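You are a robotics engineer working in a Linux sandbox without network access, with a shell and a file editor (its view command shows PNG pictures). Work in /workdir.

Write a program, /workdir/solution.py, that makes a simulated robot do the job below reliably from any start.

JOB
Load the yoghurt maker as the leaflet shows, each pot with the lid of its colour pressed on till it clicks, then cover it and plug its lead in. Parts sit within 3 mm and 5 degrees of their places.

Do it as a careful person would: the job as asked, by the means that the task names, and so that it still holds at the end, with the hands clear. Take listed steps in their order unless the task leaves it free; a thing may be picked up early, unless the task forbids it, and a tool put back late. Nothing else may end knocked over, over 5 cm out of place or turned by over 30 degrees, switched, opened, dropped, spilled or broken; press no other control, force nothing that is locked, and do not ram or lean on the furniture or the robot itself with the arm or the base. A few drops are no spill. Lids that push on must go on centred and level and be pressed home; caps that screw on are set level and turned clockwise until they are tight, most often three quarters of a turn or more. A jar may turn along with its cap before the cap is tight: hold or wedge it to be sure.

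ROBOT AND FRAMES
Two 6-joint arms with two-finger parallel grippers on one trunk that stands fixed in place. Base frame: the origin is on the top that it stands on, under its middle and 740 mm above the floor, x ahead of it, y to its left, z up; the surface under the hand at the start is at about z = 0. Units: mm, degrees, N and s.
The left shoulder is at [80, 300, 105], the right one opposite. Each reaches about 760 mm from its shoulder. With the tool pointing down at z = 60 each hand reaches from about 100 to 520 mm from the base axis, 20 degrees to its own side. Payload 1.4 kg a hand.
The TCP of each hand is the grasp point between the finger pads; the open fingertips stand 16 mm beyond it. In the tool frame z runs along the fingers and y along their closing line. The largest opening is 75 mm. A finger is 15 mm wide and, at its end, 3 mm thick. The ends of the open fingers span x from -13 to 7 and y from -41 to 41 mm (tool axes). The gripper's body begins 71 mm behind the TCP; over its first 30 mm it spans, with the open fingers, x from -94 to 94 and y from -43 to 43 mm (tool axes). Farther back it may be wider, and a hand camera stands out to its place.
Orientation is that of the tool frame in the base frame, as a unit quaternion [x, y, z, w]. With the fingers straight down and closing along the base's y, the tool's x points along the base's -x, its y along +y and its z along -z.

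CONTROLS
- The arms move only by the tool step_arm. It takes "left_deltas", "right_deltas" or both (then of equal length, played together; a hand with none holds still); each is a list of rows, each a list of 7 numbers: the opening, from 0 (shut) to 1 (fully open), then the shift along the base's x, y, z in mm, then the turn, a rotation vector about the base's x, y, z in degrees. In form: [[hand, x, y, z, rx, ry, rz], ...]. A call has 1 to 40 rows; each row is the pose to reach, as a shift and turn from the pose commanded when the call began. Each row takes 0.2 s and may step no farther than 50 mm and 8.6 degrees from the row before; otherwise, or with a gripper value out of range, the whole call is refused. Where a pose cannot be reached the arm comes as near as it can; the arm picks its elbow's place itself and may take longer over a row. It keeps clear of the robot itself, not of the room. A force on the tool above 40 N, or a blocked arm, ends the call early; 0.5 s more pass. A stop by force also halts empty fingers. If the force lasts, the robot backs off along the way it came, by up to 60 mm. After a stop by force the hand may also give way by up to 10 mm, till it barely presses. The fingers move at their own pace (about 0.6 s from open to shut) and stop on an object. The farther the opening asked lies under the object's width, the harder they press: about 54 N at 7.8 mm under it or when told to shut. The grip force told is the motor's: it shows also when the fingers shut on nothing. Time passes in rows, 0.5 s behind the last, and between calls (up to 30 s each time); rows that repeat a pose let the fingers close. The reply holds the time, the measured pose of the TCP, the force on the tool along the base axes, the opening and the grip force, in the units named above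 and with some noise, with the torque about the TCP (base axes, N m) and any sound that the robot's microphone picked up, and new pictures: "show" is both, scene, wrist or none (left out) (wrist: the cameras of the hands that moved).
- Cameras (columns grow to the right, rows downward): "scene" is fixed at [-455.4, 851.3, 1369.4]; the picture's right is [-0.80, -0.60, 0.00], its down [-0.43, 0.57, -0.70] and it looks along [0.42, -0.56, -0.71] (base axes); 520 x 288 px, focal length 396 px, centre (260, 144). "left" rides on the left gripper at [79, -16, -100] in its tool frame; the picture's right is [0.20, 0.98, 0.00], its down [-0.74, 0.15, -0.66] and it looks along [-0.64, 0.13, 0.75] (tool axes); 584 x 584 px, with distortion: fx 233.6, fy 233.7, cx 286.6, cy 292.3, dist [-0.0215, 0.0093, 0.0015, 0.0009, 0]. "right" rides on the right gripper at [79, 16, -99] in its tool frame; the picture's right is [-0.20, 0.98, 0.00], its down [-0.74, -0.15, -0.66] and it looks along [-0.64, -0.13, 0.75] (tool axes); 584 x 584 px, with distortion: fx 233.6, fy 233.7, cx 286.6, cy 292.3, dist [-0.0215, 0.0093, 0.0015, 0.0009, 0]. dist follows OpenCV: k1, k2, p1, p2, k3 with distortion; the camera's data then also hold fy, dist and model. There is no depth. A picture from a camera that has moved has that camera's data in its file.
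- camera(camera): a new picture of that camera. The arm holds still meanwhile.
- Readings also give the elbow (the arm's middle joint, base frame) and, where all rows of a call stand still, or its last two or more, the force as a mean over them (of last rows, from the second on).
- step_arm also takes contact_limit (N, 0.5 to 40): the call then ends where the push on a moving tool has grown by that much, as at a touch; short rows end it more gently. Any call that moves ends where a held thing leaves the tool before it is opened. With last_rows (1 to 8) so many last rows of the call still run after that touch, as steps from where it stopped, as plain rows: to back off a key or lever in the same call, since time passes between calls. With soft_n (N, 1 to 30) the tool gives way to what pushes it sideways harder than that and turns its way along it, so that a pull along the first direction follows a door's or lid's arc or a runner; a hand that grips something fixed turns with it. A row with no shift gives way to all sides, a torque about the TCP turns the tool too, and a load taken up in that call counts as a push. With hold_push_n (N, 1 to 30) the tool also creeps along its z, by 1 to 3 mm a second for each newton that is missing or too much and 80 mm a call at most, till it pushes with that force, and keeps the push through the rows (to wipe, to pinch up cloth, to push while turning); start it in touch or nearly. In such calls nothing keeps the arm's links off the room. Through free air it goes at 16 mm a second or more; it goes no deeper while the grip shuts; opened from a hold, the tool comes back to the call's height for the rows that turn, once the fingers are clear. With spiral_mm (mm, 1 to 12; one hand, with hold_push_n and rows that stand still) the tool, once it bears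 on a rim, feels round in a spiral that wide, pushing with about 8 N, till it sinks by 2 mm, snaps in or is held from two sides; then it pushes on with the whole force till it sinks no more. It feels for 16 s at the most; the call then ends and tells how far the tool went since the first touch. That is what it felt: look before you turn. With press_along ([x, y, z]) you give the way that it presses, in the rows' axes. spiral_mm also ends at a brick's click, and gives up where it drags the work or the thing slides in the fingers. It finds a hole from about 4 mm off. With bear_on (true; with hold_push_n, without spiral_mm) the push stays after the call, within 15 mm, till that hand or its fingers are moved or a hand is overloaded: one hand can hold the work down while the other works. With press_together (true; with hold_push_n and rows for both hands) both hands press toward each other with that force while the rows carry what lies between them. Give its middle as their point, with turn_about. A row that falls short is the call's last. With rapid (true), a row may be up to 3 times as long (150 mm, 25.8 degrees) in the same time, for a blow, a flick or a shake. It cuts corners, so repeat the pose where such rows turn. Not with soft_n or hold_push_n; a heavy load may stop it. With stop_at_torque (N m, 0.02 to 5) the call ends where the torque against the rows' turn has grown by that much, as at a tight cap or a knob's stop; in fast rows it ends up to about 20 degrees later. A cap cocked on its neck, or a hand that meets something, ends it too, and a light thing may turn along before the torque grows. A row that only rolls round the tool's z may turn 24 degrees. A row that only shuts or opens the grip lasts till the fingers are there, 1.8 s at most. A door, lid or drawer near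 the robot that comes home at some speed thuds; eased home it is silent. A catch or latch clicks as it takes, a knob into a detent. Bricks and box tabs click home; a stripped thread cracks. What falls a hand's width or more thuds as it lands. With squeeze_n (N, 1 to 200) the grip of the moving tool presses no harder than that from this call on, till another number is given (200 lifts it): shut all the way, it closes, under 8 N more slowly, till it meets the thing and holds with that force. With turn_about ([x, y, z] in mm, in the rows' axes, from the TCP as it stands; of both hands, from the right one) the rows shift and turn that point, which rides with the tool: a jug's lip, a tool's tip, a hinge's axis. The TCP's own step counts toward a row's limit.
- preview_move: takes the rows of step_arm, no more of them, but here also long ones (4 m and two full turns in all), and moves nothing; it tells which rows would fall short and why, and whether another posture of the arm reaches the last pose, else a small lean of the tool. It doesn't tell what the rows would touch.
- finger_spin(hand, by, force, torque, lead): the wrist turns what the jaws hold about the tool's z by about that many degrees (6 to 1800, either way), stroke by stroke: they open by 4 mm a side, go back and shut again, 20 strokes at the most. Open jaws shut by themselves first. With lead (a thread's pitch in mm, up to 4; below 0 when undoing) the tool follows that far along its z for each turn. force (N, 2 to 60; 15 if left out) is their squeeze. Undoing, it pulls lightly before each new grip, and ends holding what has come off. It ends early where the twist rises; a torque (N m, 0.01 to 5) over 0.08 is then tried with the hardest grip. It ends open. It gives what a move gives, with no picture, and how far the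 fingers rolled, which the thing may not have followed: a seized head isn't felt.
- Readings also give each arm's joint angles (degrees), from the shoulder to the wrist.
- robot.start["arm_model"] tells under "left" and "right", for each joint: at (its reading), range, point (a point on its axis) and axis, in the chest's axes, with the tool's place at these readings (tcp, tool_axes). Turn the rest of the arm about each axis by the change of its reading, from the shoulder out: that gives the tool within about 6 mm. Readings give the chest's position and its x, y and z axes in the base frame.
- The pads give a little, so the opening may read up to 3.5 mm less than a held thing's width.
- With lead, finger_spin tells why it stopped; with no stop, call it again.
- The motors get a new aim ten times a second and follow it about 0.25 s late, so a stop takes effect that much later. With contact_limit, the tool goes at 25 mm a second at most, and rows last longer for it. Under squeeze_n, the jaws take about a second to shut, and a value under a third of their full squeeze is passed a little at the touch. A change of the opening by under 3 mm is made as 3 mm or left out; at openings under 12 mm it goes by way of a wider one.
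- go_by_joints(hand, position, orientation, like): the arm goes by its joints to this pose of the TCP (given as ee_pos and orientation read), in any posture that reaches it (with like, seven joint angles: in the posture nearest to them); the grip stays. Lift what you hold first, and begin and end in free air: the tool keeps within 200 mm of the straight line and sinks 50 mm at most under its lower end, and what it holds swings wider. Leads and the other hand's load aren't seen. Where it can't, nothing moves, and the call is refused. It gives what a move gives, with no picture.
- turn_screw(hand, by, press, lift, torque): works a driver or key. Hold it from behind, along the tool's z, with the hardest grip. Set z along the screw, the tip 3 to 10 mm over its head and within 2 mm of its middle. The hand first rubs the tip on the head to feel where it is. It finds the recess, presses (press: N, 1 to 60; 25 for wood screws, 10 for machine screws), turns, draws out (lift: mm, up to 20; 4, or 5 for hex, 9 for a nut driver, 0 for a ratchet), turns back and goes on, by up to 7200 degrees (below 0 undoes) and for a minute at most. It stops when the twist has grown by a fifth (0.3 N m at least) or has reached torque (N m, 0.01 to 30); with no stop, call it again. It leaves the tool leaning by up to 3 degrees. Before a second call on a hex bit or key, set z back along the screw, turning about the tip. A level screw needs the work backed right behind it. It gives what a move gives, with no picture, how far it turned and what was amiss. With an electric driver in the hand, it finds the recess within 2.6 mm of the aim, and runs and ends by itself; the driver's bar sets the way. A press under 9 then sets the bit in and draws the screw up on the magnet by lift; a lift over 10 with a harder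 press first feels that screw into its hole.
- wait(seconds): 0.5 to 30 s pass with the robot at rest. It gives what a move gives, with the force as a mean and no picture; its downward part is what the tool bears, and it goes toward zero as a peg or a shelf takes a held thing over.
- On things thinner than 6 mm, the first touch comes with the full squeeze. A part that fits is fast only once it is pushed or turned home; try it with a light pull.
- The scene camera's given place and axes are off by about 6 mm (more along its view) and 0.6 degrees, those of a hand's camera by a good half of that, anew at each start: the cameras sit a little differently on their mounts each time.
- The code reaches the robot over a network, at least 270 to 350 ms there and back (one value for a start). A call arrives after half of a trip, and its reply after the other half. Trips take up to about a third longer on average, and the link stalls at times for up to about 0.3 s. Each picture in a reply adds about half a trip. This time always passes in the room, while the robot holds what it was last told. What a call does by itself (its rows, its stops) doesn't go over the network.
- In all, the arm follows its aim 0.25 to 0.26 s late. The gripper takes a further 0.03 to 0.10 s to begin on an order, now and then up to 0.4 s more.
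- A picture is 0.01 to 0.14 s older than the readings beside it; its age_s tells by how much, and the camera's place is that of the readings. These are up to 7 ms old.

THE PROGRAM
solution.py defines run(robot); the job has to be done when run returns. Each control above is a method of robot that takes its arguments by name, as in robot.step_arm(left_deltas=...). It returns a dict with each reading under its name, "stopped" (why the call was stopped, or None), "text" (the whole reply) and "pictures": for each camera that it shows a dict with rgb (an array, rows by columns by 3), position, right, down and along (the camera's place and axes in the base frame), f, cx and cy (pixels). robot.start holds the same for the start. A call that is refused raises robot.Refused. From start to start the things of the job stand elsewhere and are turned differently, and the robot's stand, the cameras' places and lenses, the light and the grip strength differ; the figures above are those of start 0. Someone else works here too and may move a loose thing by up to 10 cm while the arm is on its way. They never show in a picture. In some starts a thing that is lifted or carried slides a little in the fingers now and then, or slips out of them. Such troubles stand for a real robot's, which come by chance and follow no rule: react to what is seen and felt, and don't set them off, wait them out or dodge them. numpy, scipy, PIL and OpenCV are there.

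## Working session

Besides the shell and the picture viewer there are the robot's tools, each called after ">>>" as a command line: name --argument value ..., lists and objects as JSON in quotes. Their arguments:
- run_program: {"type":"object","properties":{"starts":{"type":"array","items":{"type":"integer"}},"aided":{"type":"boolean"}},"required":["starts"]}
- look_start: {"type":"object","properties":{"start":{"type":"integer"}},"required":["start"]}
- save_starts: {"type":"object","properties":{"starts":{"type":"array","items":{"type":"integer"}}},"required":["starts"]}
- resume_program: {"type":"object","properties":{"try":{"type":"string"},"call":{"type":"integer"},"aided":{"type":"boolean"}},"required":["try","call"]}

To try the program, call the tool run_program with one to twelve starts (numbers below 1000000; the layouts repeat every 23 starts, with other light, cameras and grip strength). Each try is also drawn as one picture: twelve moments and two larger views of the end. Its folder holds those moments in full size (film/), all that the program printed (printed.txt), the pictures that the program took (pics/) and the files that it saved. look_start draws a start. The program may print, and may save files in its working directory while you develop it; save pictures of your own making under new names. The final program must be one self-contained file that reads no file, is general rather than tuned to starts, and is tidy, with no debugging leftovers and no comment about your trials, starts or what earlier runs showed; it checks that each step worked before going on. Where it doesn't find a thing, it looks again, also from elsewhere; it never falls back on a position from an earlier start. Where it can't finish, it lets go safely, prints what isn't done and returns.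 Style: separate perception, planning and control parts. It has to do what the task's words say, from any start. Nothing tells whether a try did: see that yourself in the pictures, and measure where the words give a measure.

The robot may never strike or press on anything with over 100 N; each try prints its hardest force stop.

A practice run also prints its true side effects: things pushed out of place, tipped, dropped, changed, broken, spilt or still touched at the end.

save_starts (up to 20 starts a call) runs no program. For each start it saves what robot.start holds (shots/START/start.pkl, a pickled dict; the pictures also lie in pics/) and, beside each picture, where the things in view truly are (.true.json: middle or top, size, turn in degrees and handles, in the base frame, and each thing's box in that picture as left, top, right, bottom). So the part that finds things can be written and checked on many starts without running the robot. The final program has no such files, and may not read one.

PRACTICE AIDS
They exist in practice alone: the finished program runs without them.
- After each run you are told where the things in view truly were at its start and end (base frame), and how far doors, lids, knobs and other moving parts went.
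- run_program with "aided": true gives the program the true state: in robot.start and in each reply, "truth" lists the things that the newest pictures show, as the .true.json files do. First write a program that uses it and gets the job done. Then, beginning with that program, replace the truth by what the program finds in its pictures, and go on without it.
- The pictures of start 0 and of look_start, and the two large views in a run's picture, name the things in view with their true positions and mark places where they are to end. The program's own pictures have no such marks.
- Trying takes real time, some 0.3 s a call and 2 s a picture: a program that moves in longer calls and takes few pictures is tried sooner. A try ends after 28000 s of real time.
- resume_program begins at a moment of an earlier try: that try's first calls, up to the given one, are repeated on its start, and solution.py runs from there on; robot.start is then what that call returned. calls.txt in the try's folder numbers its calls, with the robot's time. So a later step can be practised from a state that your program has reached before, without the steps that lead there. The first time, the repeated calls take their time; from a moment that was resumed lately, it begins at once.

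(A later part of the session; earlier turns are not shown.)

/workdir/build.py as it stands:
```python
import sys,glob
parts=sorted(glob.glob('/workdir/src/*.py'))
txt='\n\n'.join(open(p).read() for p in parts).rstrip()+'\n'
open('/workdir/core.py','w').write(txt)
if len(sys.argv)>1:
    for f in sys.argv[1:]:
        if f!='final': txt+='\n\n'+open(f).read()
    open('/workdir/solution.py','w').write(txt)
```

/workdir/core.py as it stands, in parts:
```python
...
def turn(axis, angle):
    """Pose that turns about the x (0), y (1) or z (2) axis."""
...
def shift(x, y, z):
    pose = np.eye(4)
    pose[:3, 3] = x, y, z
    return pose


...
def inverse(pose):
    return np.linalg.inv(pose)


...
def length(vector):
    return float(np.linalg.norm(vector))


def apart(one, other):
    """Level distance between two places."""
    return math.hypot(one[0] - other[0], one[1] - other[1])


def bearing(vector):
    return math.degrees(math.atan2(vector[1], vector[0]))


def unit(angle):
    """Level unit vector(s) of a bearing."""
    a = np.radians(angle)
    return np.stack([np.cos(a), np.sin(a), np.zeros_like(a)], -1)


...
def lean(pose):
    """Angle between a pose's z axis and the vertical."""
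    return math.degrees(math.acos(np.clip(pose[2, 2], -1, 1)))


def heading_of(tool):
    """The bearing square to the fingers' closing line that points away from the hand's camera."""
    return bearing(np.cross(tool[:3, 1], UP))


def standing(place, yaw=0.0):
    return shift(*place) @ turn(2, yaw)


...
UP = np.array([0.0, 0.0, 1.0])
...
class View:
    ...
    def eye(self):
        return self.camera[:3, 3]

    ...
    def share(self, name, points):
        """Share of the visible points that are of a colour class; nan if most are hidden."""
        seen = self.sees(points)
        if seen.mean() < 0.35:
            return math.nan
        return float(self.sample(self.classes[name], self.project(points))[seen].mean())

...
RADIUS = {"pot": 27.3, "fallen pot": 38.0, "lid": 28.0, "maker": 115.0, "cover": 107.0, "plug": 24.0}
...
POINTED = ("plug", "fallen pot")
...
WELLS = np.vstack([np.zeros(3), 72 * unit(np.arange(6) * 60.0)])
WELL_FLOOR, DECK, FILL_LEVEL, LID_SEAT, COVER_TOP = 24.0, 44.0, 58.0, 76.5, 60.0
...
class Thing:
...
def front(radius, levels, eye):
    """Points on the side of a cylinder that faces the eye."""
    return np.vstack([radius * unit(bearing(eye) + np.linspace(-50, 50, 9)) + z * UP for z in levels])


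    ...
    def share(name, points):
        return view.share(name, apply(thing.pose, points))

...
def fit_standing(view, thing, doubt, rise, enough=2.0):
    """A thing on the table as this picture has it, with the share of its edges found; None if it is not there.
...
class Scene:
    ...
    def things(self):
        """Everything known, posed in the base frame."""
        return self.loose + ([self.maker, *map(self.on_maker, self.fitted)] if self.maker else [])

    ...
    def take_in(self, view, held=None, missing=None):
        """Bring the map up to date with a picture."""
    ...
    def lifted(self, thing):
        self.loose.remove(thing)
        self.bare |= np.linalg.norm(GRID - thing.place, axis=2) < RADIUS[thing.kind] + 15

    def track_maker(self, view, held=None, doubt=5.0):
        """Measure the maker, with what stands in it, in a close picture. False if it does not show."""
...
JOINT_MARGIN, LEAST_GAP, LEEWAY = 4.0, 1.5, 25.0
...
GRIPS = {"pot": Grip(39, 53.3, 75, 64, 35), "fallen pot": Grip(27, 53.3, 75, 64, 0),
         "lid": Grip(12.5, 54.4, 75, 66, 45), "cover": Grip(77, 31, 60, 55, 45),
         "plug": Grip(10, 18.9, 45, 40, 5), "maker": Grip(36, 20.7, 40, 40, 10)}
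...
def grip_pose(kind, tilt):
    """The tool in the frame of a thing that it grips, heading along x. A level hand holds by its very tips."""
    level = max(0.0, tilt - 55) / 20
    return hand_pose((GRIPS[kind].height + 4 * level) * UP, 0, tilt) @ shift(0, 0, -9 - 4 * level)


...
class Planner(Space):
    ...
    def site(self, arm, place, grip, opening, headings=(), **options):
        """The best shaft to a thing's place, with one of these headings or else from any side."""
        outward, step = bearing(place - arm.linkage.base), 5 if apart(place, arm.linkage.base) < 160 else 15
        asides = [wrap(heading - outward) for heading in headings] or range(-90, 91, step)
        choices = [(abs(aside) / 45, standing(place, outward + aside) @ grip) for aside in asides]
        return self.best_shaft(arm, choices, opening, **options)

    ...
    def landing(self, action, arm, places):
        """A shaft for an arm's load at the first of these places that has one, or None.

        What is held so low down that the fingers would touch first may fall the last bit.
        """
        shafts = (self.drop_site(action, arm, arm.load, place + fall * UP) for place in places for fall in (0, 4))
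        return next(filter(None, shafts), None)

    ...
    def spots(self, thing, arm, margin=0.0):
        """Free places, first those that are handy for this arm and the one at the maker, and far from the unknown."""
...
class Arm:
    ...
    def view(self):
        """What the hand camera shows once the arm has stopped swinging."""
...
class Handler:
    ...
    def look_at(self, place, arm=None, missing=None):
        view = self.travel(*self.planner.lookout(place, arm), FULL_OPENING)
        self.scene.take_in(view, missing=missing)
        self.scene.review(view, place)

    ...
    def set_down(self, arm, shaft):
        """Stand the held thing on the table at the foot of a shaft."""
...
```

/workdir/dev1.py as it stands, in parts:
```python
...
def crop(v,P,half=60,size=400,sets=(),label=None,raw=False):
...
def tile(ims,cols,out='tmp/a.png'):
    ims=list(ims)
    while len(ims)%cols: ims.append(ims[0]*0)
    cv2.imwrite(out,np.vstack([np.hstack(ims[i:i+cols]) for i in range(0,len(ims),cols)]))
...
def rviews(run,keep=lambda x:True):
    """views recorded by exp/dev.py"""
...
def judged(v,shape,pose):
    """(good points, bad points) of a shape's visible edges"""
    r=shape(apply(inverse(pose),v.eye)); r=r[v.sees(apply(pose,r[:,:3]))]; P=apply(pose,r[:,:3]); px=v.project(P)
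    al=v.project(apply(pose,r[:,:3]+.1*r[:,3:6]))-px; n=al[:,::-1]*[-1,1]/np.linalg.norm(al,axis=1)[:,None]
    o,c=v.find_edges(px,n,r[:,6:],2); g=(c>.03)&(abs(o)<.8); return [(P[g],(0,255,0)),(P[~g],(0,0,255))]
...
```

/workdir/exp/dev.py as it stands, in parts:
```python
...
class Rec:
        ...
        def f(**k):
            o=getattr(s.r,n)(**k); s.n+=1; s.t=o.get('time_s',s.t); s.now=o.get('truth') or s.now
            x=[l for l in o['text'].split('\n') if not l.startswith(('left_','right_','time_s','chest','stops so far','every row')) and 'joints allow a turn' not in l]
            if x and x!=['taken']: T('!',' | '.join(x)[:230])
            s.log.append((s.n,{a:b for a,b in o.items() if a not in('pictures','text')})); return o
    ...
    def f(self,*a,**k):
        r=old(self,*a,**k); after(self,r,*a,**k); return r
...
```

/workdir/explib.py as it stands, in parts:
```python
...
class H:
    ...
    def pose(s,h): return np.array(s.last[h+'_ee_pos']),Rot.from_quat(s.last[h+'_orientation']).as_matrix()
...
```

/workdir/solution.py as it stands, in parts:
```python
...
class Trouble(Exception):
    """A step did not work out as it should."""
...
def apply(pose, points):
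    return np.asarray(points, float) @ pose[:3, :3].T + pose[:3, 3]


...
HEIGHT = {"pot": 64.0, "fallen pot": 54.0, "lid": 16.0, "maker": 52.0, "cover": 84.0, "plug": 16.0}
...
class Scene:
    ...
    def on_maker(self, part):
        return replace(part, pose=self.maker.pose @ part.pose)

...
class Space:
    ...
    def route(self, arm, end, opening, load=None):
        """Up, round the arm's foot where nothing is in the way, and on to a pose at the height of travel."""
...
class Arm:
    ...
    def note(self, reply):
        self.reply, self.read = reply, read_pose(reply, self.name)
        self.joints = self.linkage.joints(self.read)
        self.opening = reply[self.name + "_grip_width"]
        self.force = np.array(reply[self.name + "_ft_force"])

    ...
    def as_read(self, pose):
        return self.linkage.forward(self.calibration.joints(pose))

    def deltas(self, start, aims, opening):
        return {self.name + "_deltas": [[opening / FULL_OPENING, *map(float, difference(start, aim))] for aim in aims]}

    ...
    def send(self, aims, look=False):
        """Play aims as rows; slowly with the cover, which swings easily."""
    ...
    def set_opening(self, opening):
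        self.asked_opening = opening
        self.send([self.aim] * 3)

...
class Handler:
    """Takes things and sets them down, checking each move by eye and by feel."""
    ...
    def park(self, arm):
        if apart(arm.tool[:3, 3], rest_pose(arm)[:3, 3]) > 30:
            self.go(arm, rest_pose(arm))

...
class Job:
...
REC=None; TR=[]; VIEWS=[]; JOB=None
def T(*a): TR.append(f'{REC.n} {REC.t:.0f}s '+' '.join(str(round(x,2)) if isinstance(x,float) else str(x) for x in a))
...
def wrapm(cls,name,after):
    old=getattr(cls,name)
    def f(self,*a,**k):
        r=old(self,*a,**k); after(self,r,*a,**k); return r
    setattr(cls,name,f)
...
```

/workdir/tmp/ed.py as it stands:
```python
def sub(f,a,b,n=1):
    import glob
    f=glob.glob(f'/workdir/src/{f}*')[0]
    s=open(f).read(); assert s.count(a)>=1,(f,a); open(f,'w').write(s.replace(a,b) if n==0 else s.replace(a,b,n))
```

View /workdir/runs/075_start134/film.png

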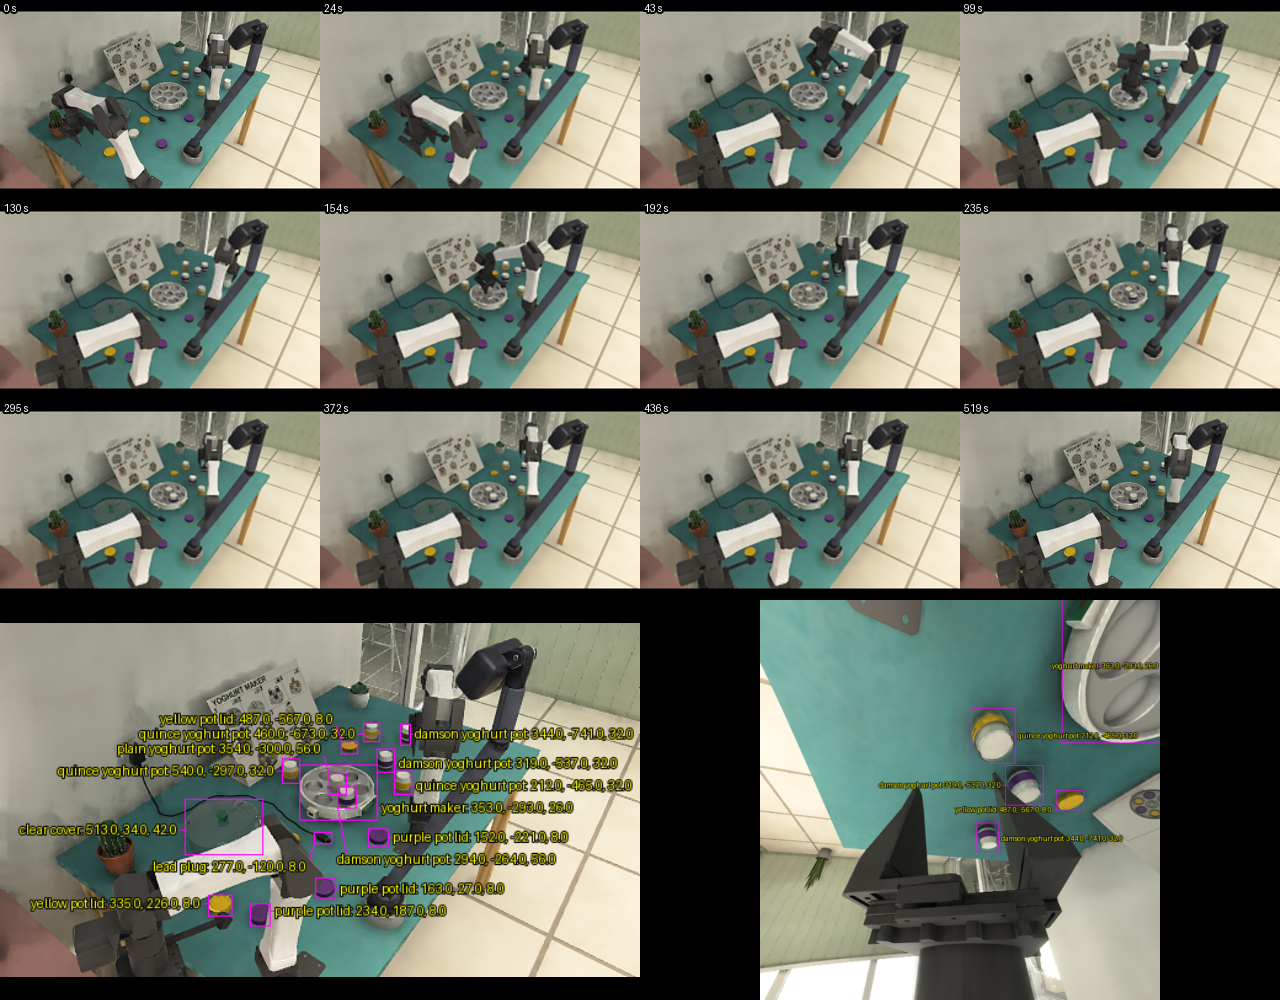

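```bash
cd /workdir && cat exp/fp.py | head -40; PYTHONPATH=tmp python3 - <<'E'
from ed import sub
sub('20','''DOWN = np.diag(''','''def unturned(pose):
    """A pose that leans as this one does, with its x axis over that of the base."""
    return pose @ turn(2, -bearing(pose[:, 0]))


DOWN = np.diag(''')
sub('40','''    upturned: bool = False
''','''    upturned: bool = False
    perch: float = 0.0      # the height at which it lies, if it has fallen onto the maker
''')
sub('40','''    on_table = not share("table", front(39, (0,), eye)) < 0.35
''','''    stands_free = thing.perch or not share("table", front(39, (0,), eye)) < 0.35
''')
sub('40','labelled = on_table and','labelled = stands_free and')
sub('40','return on_table and','return stands_free and')
sub('45','''    """A thing on the table as this picture has it,''','''    """A loose thing as this picture has it,''')
sub('45','''    freedom = [doubt, doubt, rise, 0, 0, 12 * (thing.kind in POINTED)]
''','''    askew = 12 * bool(thing.perch)
    freedom = [doubt, doubt, rise, askew, askew, 12 * (thing.kind in POINTED)]
''')
sub('45','abs(found.place[2]) < 4 + 3 * rise','abs(found.place[2] - thing.perch) < 4 + 3 * rise')
sub('45','''def find_things(view, slack, missing=None):''','''def stray_guesses(missing, maker):
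    """Guesses at a missing thing all over a maker in this pose."""
    perches = {"pot": (WELL_FLOOR + 8,), "fallen pot": (DECK,), "lid": (LID_SEAT + 5,), "cover": (DECK + 10,)}
    places = [well + 18 * unit(angle) * bool(angle) for well, angle in product(WELLS, range(0, 361, 60))]
    places += [radius * unit(angle) for radius, first in ((42, 30), (75, 30), (110, 0)) for angle in range(first, 360, 60)]
    for kind in perches:
        if kind.endswith(missing.kind.split()[-1]):
            for place, perch, yaw in product(places, perches[kind], range(0, 360, 30 if kind in POINTED else 360)):
                yield Thing(kind, missing.colour, maker @ standing(place + perch * UP, yaw), 4.0, 0.5, perch=perch)


def find_things(view, slack, missing=None):''')
sub('55','''    """A thing on the table as it sits between''','''    """A loose thing as it sits between''')
sub('55','''inverse(tool) @ standing(thing.place, heading_of(tool) + 180 * backwards)''','''inverse(tool) @ unturned(thing.pose) @ turn(2, heading_of(tool) + 180 * backwards)''')
sub('55','''    return replace(thing, pose=pose)
''','''    return replace(thing, pose=pose, perch=0.0)
''')
sub('55','''        """The loose things of this sort that are worth going to."""''','''        """The loose things of this sort that are worth going to. One that has fallen onto the maker goes first."""''')
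sub('55','''        return [thing for thing in things if thing.support > min(0.5 * most, 0.7)]
''','''        return ([thing for thing in things if thing.perch]
                or [thing for thing in things if thing.support > min(0.5 * most, 0.7)])
''')
sub('55','''    def confirm(self, view, thing, doubt):''','''    def find_stray(self, view, missing):
        """Enter a missing thing if the picture shows that it has fallen onto the maker."""
        self.loose = [thing for thing in self.loose if not thing.perch]
        parts = [thing for thing in self.things() if thing not in self.loose]
        view.blockers = [part.blocker for part in parts]
        fits = [fit_standing(view, guess, 9, 7.0) for guess in stray_guesses(missing, self.maker.pose)]
        view.blockers = []
        for stray, _ in sorted(filter(None, fits), key=lambda fit: -fit[1]):
            if all(length(stray.place - part.place) > 12 for part in parts if part.kind == stray.kind):
                self.loose.append(replace(stray, perch=stray.place[2]))
                return

    def confirm(self, view, thing, doubt):''')
sub('55','-10 < fit[0].pose[2, 3] < 17','-10 < fit[0].place[2] - thing.perch < 17')
sub('65','''    def site(self, arm, place, grip, opening, headings=(), **options):
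        """The best shaft to a thing's place, with one of these headings or else from any side."""
''','''    def site(self, arm, frame, grip, opening, headings=(), **options):
        """The best shaft to a grip on a thing in this frame, with one of these headings or else from any side."""
        place = frame[:3, 3]
''')
sub('65','standing(place, outward + aside) @ grip','frame @ turn(2, outward + aside) @ grip')
sub('65','''        return self.site(arm, thing.place, grip_pose(thing.kind, tilt), opening, headings, without=[original],
                         floor''','''        return self.site(arm, unturned(thing.pose), grip_pose(thing.kind, tilt), opening, headings, without=[original],
                         floor''')
sub('65','self.site(arm, place, inverse(load.pose)','self.site(arm, shift(*place), inverse(load.pose)')
sub('65','''self.site(arm, spot, grip, GRIPS[thing.kind].release, load=load, without=without, leeway=LEEWAY,
                              stroke''','''self.site(arm, shift(*spot), grip, GRIPS[thing.kind].release, load=load, without=without,
                              leeway=LEEWAY, stroke''')
sub('65','''    def flip_sites(self''','''    def free_landing(self, arm):
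        """A shaft for an arm's load at a free place on the table, or None."""
        return self.landing("stage", arm, self.spots(replace(arm.load, pose=arm.tool @ arm.load.pose), arm))

    def flip_sites(self''')
sub('75','''                spots = self.planner.spots(replace(arm.load, pose=arm.tool @ arm.load.pose), arm)
                self.set_down(arm, self.planner.landing("stage", arm, spots) or self.way_back)
''','''                self.set_down(arm, self.planner.free_landing(arm) or self.way_back)
''')
sub('75','''        self.scene.lifted(thing)
''','''        self.scene.lifted(thing)
        if thing.perch:
            self.way_back = self.planner.free_landing(arm) or shaft
''')
sub('75','''        self.way_back = None    # the shaft from which the held thing came''','''        self.way_back = None    # the shaft down which the held thing gets back onto the table''')
sub('75','''        self.scene.take_in(view, missing=missing)
''','''        self.scene.take_in(view, missing=missing)
        if missing and apart(place, self.scene.maker.place) < 10:
            self.scene.track_maker(view)
            self.scene.find_stray(view, missing)
''')
sub('75','''                self.look_at(place, arm, lost)
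''','''                self.look_at(place, arm, lost)
                if apart(place, self.scene.maker.place) < 2 * RADIUS["maker"]:
                    self.look_at(self.scene.maker.place, missing=lost)
''')
sub('80','known[:3] + [behind]]','known[:3] + [maker, behind]]')
sub('80','''"""Look where the thing was, behind the maker and''','''"""Look where the thing was, on and behind the maker and''')
E
python3 build.py; python3 tmp/lint.py
cat > tmp/h10.py <<'E'
from dev1 import *
V=rviews('075_start134',lambda x:x['n']==89)
v=V[89]; S=v.scene
for m in (Thing('pot','purple',np.eye(4)),Thing('pot','yellow',np.eye(4)),Thing('pot','white',np.eye(4)),Thing('lid','white',np.eye(4)),Thing('lid','purple',np.eye(4)),Thing('cover','green',np.eye(4))):
    t0=time.time(); S.find_stray(v,m); print(m.name,[(t.name,t.place,lean(t.pose)) for t in S.loose if t.perch],time.time()-t0)
E
./py tmp/h10.py
```

```text
def tip_one(self,colour):
    h,P,S=self.handler,self.planner,self.scene
    moves=[P.carry('stage',a,t,t.place) for a in self.arms for t in S.of_kind('pot',colour) if t.kind=='pot']
    m=cheapest(moves)
    if not m or not h.inspect(m): return None
    arm=m.arm; m=P.carry('stage',arm,m.thing,m.thing.place); h.pick_up(m)
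    rs=np.random.default_rng(int(abs(m.thing.place[0]*1000)))
    spots=P.spots(m.thing,arm,25)[:4]; rs.shuffle(spots)
    for spot in spots:
        for _ in range(40):
            pose=standing(spot+rs.uniform(45,60)*UP,rs.uniform(0,360))@turn(1,rs.uniform(52,65))@turn(2,rs.uniform(0,360))@shift(0,0,-30)@inverse(arm.load.pose)
            sh=P.best_shaft(arm,[(0,raised(pose,10))],75,load=arm.load,leeway=25)
            if sh: break
        if sh: break
    h.descend(arm,sh,0); arm.set_opening(75); T('DROPPED',colour,spot); h.recover()
_lp=Job.load_pot; DONE=set()
def load_pot(self,colour,well):
    if colour not in DONE:
        DONE.add(colour); tip_one(self,colour)
    return _lp(self,colour,well)
Job.load_pot=load_pot
_st0=_steps
Job.steps=lambda s:_st0(s)[:9]
Job.TRIES=2
819 123 places += [radius * unit(angle) for radius, first in ((42, 30), (75, 30), (110, 0)) for angle in range(first, 360, 60)]
purple pot [('purple pot', array([ 293.9 , -263.88,   29.3 ]), 14.953294442172329)] 6.0209996700286865
yellow pot [] 6.500170469284058
white pot [('white fallen pot', array([ 395.41, -326.82,   38.75]), 11.963577955104107)] 6.58923077583313
white lid [('white lid', array([ 392.37, -298.97,   81.88]), 26.34181466633132)] 0.3499429225921631
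purple lid [] 0.3453192710876465
cover [] 0.410980224609375
```

```bash
cd /workdir && cat > tmp/h10.py <<'E'
from dev1 import *
V=rviews('075_start134',lambda x:x['n']==89)
v=V[89]; S=v.scene; ims=[]
for m in (Thing('pot','purple',np.eye(4)),Thing('pot','white',np.eye(4)),Thing('lid','white',np.eye(4))):
    parts=[t for t in S.things() if t not in S.loose]; v.blockers=[p.blocker for p in parts]
    fits=[fit_standing(v,g,9,7.0) for g in stray_guesses(m,S.maker.pose)]
    fits=sorted(filter(None,fits),key=lambda f:-f[1])
    for t,s in fits[:4]: print(t.name,t.place,round(lean(t.pose)),round(s,2),[len(x[0]) for x in judged(v,t.edges,t.pose)])
    ims.append(crop(v,S.maker.place+50*UP,130,420,judged(v,fits[0][0].edges,fits[0][0].pose)))
tile(ims,3); print(v.eye)
E
./py tmp/h10.py
```

```text
purple pot [ 293.9  -263.88   29.3 ] 15 0.91 [63, 7]
purple pot [ 293.94 -263.66   29.3 ] 15 0.9 [62, 7]
purple pot [ 294.55 -263.55   28.87] 15 0.9 [62, 7]
white fallen pot [ 395.41 -326.82   38.75] 12 0.74 [24, 7]
white fallen pot [ 396.25 -330.41   38.34] 6 0.62 [13, 11]
white fallen pot [ 356.58 -317.14   46.16] 2 0.57 [27, 20]
white fallen pot [ 306.57 -271.59   36.56] 22 0.57 [33, 31]
white lid [ 392.37 -298.97   81.88] 26 0.74 [33, 14]
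[ 146.88 -270.11  261.45]
```

View /workdir/tmp/a.png

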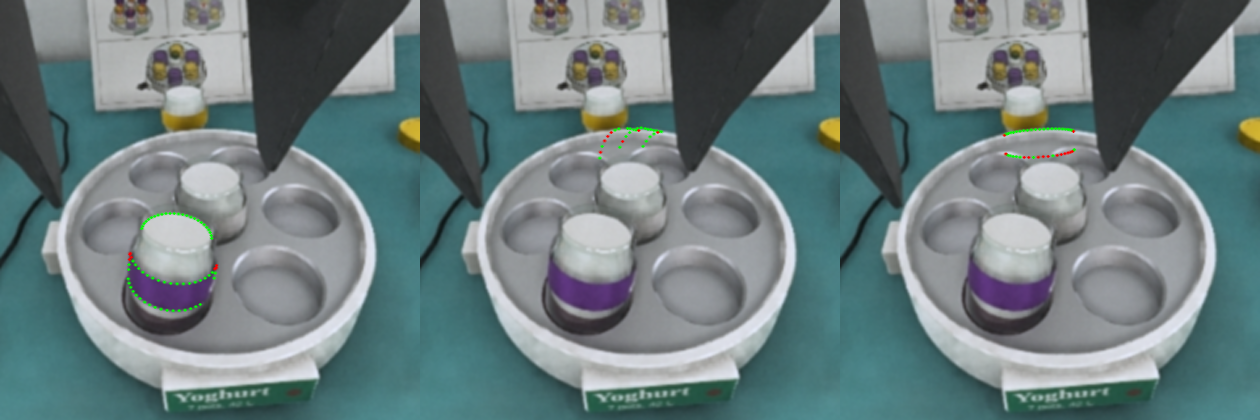

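```bash
cd /workdir && cat > tmp/h11.py <<'E'
from dev1 import *
V=rviews('075_start134',lambda x:x['n']==89)
print([t for t in V[89].truth if 'damson' in t['name']][:3])
E
./py tmp/h11.py | cut -c1-900
PYTHONPATH=tmp python3 - <<'E'
from ed import sub
sub('55','''        for stray, _ in sorted(filter(None, fits), key=lambda fit: -fit[1]):
            if all(length(stray.place - part.place) > 12 for part in parts if part.kind == stray.kind):
''','''        for stray, share in sorted(filter(None, fits), key=lambda fit: -fit[1]):
            new = all(length(stray.place - part.place) > 12 for part in parts if part.kind == stray.kind)
            if new and share > (0.8 if stray.colour == "white" else 0.7):
''')
sub('45','''    perches = {"pot": (WELL_FLOOR + 8,), "fallen pot": (DECK,), "lid": (LID_SEAT + 5,), "cover": (DECK + 10,)}
    places = [well + 18 * unit(angle) * bool(angle) for well, angle in product(WELLS, range(0, 361, 60))]
    places += [radius * unit(angle) for radius, first in ((42, 30), (75, 30), (110, 0)) for angle in range(first, 360, 60)]
    for kind in perches:
        if kind.endswith(missing.kind.split()[-1]):
            for place, perch, yaw in product(places, perches[kind], range(0, 360, 30 if kind in POINTED else 360)):
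                yield Thing(kind, missing.colour, maker @ standing(place + perch * UP, yaw), 4.0, 0.5, perch=perch)
''','''    steps = range(-108, 109, 18)
    for kind, x, y in product(PERCHES, steps, steps):
        if kind.endswith(missing.kind) and math.hypot(x, y) < RADIUS["maker"]:
            for yaw in range(0, 360, 30 if kind in POINTED else 360):
                pose = maker @ standing((x, y, PERCHES[kind]), yaw)
                yield Thing(kind, missing.colour, pose, error=4.0, support=0.5, perch=PERCHES[kind])
''')
sub('45','''CELL, SIGHT = 5.0, 880.0
''','''PERCHES = {"pot": 32.0, "fallen pot": 44.0, "lid": 82.0, "cover": 54.0}    # about where things land on the maker
CELL, SIGHT = 5.0, 880.0
''')
E
cat > exp/fs.py <<'E'
_bring=Handler.bring; DONE=set(); RS=None
def bring(self,arm,seat,entry):
    global RS
    if RS is None: RS=np.random.default_rng(int(abs(self.scene.maker.place[0]*1e4))); RS.kinds=None if False else None
    return _bring(self,arm,seat,entry)
RIG={}
def bring(self,arm,seat,entry):
    rs=RIG.setdefault('rs',np.random.default_rng(int(abs(arm.calibration.offsets[3]*1e6))))
    key=tuple(seat); kind=arm.load.kind
    if key not in DONE and kind in KINDS:
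        DONE.add(key)
        if rs.random()<KINDS[kind]:
            shaft=self.planner.landing('fit',arm,[apply(self.scene.maker.pose,seat)])
            for o in self.arms:
                if o is not arm: self.park(o)
            path=self.planner.route(arm,shaft.top,arm.opening,arm.load)
            over=[i for i,p in enumerate(path) if apart(apply(p@arm.load.pose,(0,0,0)),self.scene.maker.place)<120]
            k=int(rs.choice(over)); aims=[arm.as_read(p) for p in path]
            a=max(0,k-4)
            if a: arm.send(aims[:a])
            part=(aims+aims[-1:]*3)[a:k+3]; rows=[]
            d=arm.deltas(arm.aim,part,0); rows=d[arm.name+'_deltas']
            for i,r in enumerate(rows):
                if a+i>=k: r[0]=min(1,(arm.opening+9)/75)
            try: arm.note(arm.robot.step_arm(**d,show='none')); arm.aim=part[-1]
            except arm.robot.Refused as e: T('RIG refused',str(e)[:80]); return _bring(self,arm,seat,entry)
            T('DROPPED',arm.load.name,'at',apply(inverse(self.scene.maker.pose),path[k][:3,3]),'seat',seat,k,len(path)); arm.set_opening(0)
            RIG['last']=arm.load
            raise Trouble('RIG drop')
    return _bring(self,arm,seat,entry)
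Handler.bring=bring
def onstray(s,r,v,m):
    nm={'white':'plain','purple':'damson','yellow':'quince'}.get(m.colour,'') if m.kind.endswith('pot') else m.colour+' pot lid' if m.kind=='lid' else 'cover'
    tr=[(apply(inverse(s.maker.pose),t['centre']).round(),t['tilt']) for t in REC.now if t['name'].startswith(nm) or nm=='cover' and 'cover' in t['name'] if apart(t['centre'],s.maker.place)<150 and not any(length(apply(s.on_maker(p).pose,(0,0,HEIGHT[p.kind]/2))-t['centre'])<22 and p.kind==m.kind and t['tilt']<3 and abs(t['centre'][2]-p.place[2]-HEIGHT[p.kind]/2)<2.5 for p in s.fitted)]
    T('STRAY',m.name,[(t.name,apply(inverse(s.maker.pose)@t.pose,(0,0,HEIGHT[t.kind]/2)).round(),round(lean(t.pose))) for t in s.loose if t.perch],'truth',tr)
wrapm(Scene,'find_stray',onstray)
_st0=_steps
Job.TRIES=3
E
sed -i '1,5d' exp/fs.py; sed -i '1i _bring=Handler.bring; DONE=set()' exp/fs.py
echo "KINDS={'pot':0.6}; Job.steps=lambda s:_st0(s)[:9]" > exp/fs_p.py
echo "KINDS={'lid':0.6,'cover':1}; Job.steps=lambda s:_st0(s)[:17]" > exp/fs_l.py
EXTRA="exp/fs.py exp/fs_p.py" ./mk; python3 -c "import ast;ast.parse(open('solution.py').read())"; python3 tmp/lint.py; head -5 exp/fs.py
```

```text
[{'name': 'damson yoghurt pot', 'centre': [377.0, -535.0, 32.0], 'size': [54.0, 54.0, 64.0], 'yaw': 34.0, 'tilt': 0, 'foot_top_z': [0.0, 64.0]}, {'name': 'damson yoghurt pot', 'centre': [297.0, -268.0, 62.0], 'size': [54.0, 54.0, 64.0], 'yaw': 2.0, 'tilt': 15, 'foot_top_z': [21.0, 103.0]}]
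_bring=Handler.bring; DONE=set()
RIG={}
def bring(self,arm,seat,entry):
    rs=RIG.setdefault('rs',np.random.default_rng(int(abs(arm.calibration.offsets[3]*1e6))))
    key=tuple(seat); kind=arm.load.kind
```

```bash
cd /workdir && ls && cat mk && cat exp/fs.py exp/fs_p.py exp/fs_l.py && wc -l src/* && grep -n "stray\|perch\|PERCH" src/*.py | head -80
```

```text
ba0.py
build.py
core.py
dev0.py
dev1.py
exp
explib.py
kin0.py
mk
mont.py
pics
py
refine.py
runs
shots
solution.py
src
start0
tmp
trc
#!/bin/bash
# ./mk            -> dev build;  ./mk RUN FIRST LAST -> dev build that resumes at step FIRST
cd /workdir; python3 build.py exp/dev.py $EXTRA
if [ -n "$1" ]; then sed -i "s/^RESUME=None/RESUME=('$1',$2,${3:-99})/" solution.py; grep -m1 "STEP $2 " runs/$1/trace.txt; fi
_bring=Handler.bring; DONE=set()
RIG={}
def bring(self,arm,seat,entry):
    rs=RIG.setdefault('rs',np.random.default_rng(int(abs(arm.calibration.offsets[3]*1e6))))
    key=tuple(seat); kind=arm.load.kind
    if key not in DONE and kind in KINDS:
        DONE.add(key)
        if rs.random()<KINDS[kind]:
            shaft=self.planner.landing('fit',arm,[apply(self.scene.maker.pose,seat)])
            for o in self.arms:
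                if o is not arm: self.park(o)
            path=self.planner.route(arm,shaft.top,arm.opening,arm.load)
            over=[i for i,p in enumerate(path) if apart(apply(p@arm.load.pose,(0,0,0)),self.scene.maker.place)<120]
            k=int(rs.choice(over)); aims=[arm.as_read(p) for p in path]
            a=max(0,k-4)
            if a: arm.send(aims[:a])
            part=(aims+aims[-1:]*3)[a:k+3]; rows=[]
            d=arm.deltas(arm.aim,part,0); rows=d[arm.name+'_deltas']
            for i,r in enumerate(rows):
                if a+i>=k: r[0]=min(1,(arm.opening+9)/75)
            try: arm.note(arm.robot.step_arm(**d,show='none')); arm.aim=part[-1]
            except arm.robot.Refused as e: T('RIG refused',str(e)[:80]); return _bring(self,arm,seat,entry)
            T('DROPPED',arm.load.name,'at',apply(inverse(self.scene.maker.pose),path[k][:3,3]),'seat',seat,k,len(path)); arm.set_opening(0)
            RIG['last']=arm.load
            raise Trouble('RIG drop')
    return _bring(self,arm,seat,entry)
Handler.bring=bring
def onstray(s,r,v,m):
    nm={'white':'plain','purple':'damson','yellow':'quince'}.get(m.colour,'') if m.kind.endswith('pot') else m.colour+' pot lid' if m.kind=='lid' else 'cover'
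    tr=[(apply(inverse(s.maker.pose),t['centre']).round(),t['tilt']) for t in REC.now if t['name'].startswith(nm) or nm=='cover' and 'cover' in t['name'] if apart(t['centre'],s.maker.place)<150 and not any(length(apply(s.on_maker(p).pose,(0,0,HEIGHT[p.kind]/2))-t['centre'])<22 and p.kind==m.kind and t['tilt']<3 and abs(t['centre'][2]-p.place[2]-HEIGHT[p.kind]/2)<2.5 for p in s.fitted)]
    T('STRAY',m.name,[(t.name,apply(inverse(s.maker.pose)@t.pose,(0,0,HEIGHT[t.kind]/2)).round(),round(lean(t.pose))) for t in s.loose if t.perch],'truth',tr)
wrapm(Scene,'find_stray',onstray)
_st0=_steps
Job.TRIES=3
KINDS={'pot':0.6}; Job.steps=lambda s:_st0(s)[:9]
KINDS={'lid':0.6,'cover':1}; Job.steps=lambda s:_st0(s)[:17]
    21 src/10_head.py
   174 src/20_geometry.py
   223 src/30_view.py
   240 src/40_shapes.py
   227 src/45_find.py
    96 src/50_calibrate.py
   208 src/55_scene.py
   241 src/60_room.py
   252 src/65_plan.py
   150 src/70_control.py
   398 src/75_handle.py
   197 src/80_job.py
  2427 total
src/40_shapes.py:28:    perch: float = 0.0      # the height at which it lies, if it has fallen onto the maker
src/40_shapes.py:223:    stands_free = thing.perch or not share("table", front(39, (0,), eye)) < 0.35
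src/45_find.py:5:PERCHES = {"pot": 32.0, "fallen pot": 44.0, "lid": 82.0, "cover": 54.0}    # about where things land on the maker
src/45_find.py:98:    askew = 12 * bool(thing.perch)
src/45_find.py:103:    stands = fit.share > least and fit.count >= 14 and abs(found.place[2] - thing.perch) < 4 + 3 * rise
src/45_find.py:150:def stray_guesses(missing, maker):
src/45_find.py:153:    for kind, x, y in product(PERCHES, steps, steps):
src/45_find.py:156:                pose = maker @ standing((x, y, PERCHES[kind]), yaw)
src/45_find.py:157:                yield Thing(kind, missing.colour, pose, error=4.0, support=0.5, perch=PERCHES[kind])
src/55_scene.py:12:    return replace(thing, pose=pose, perch=0.0)
src/55_scene.py:68:        return ([thing for thing in things if thing.perch]
src/55_scene.py:109:    def find_stray(self, view, missing):
src/55_scene.py:111:        self.loose = [thing for thing in self.loose if not thing.perch]
src/55_scene.py:114:        fits = [fit_standing(view, guess, 9, 7.0) for guess in stray_guesses(missing, self.maker.pose)]
src/55_scene.py:116:        for stray, share in sorted(filter(None, fits), key=lambda fit: -fit[1]):
src/55_scene.py:117:            new = all(length(stray.place - part.place) > 12 for part in parts if part.kind == stray.kind)
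src/55_scene.py:118:            if new and share > (0.8 if stray.colour == "white" else 0.7):
src/55_scene.py:119:                self.loose.append(replace(stray, perch=stray.place[2]))
src/55_scene.py:127:        if not fit or not -10 < fit[0].place[2] - thing.perch < 17:
src/75_handle.py:40:            self.scene.find_stray(view, missing)
src/75_handle.py:98:        if thing.perch:
```

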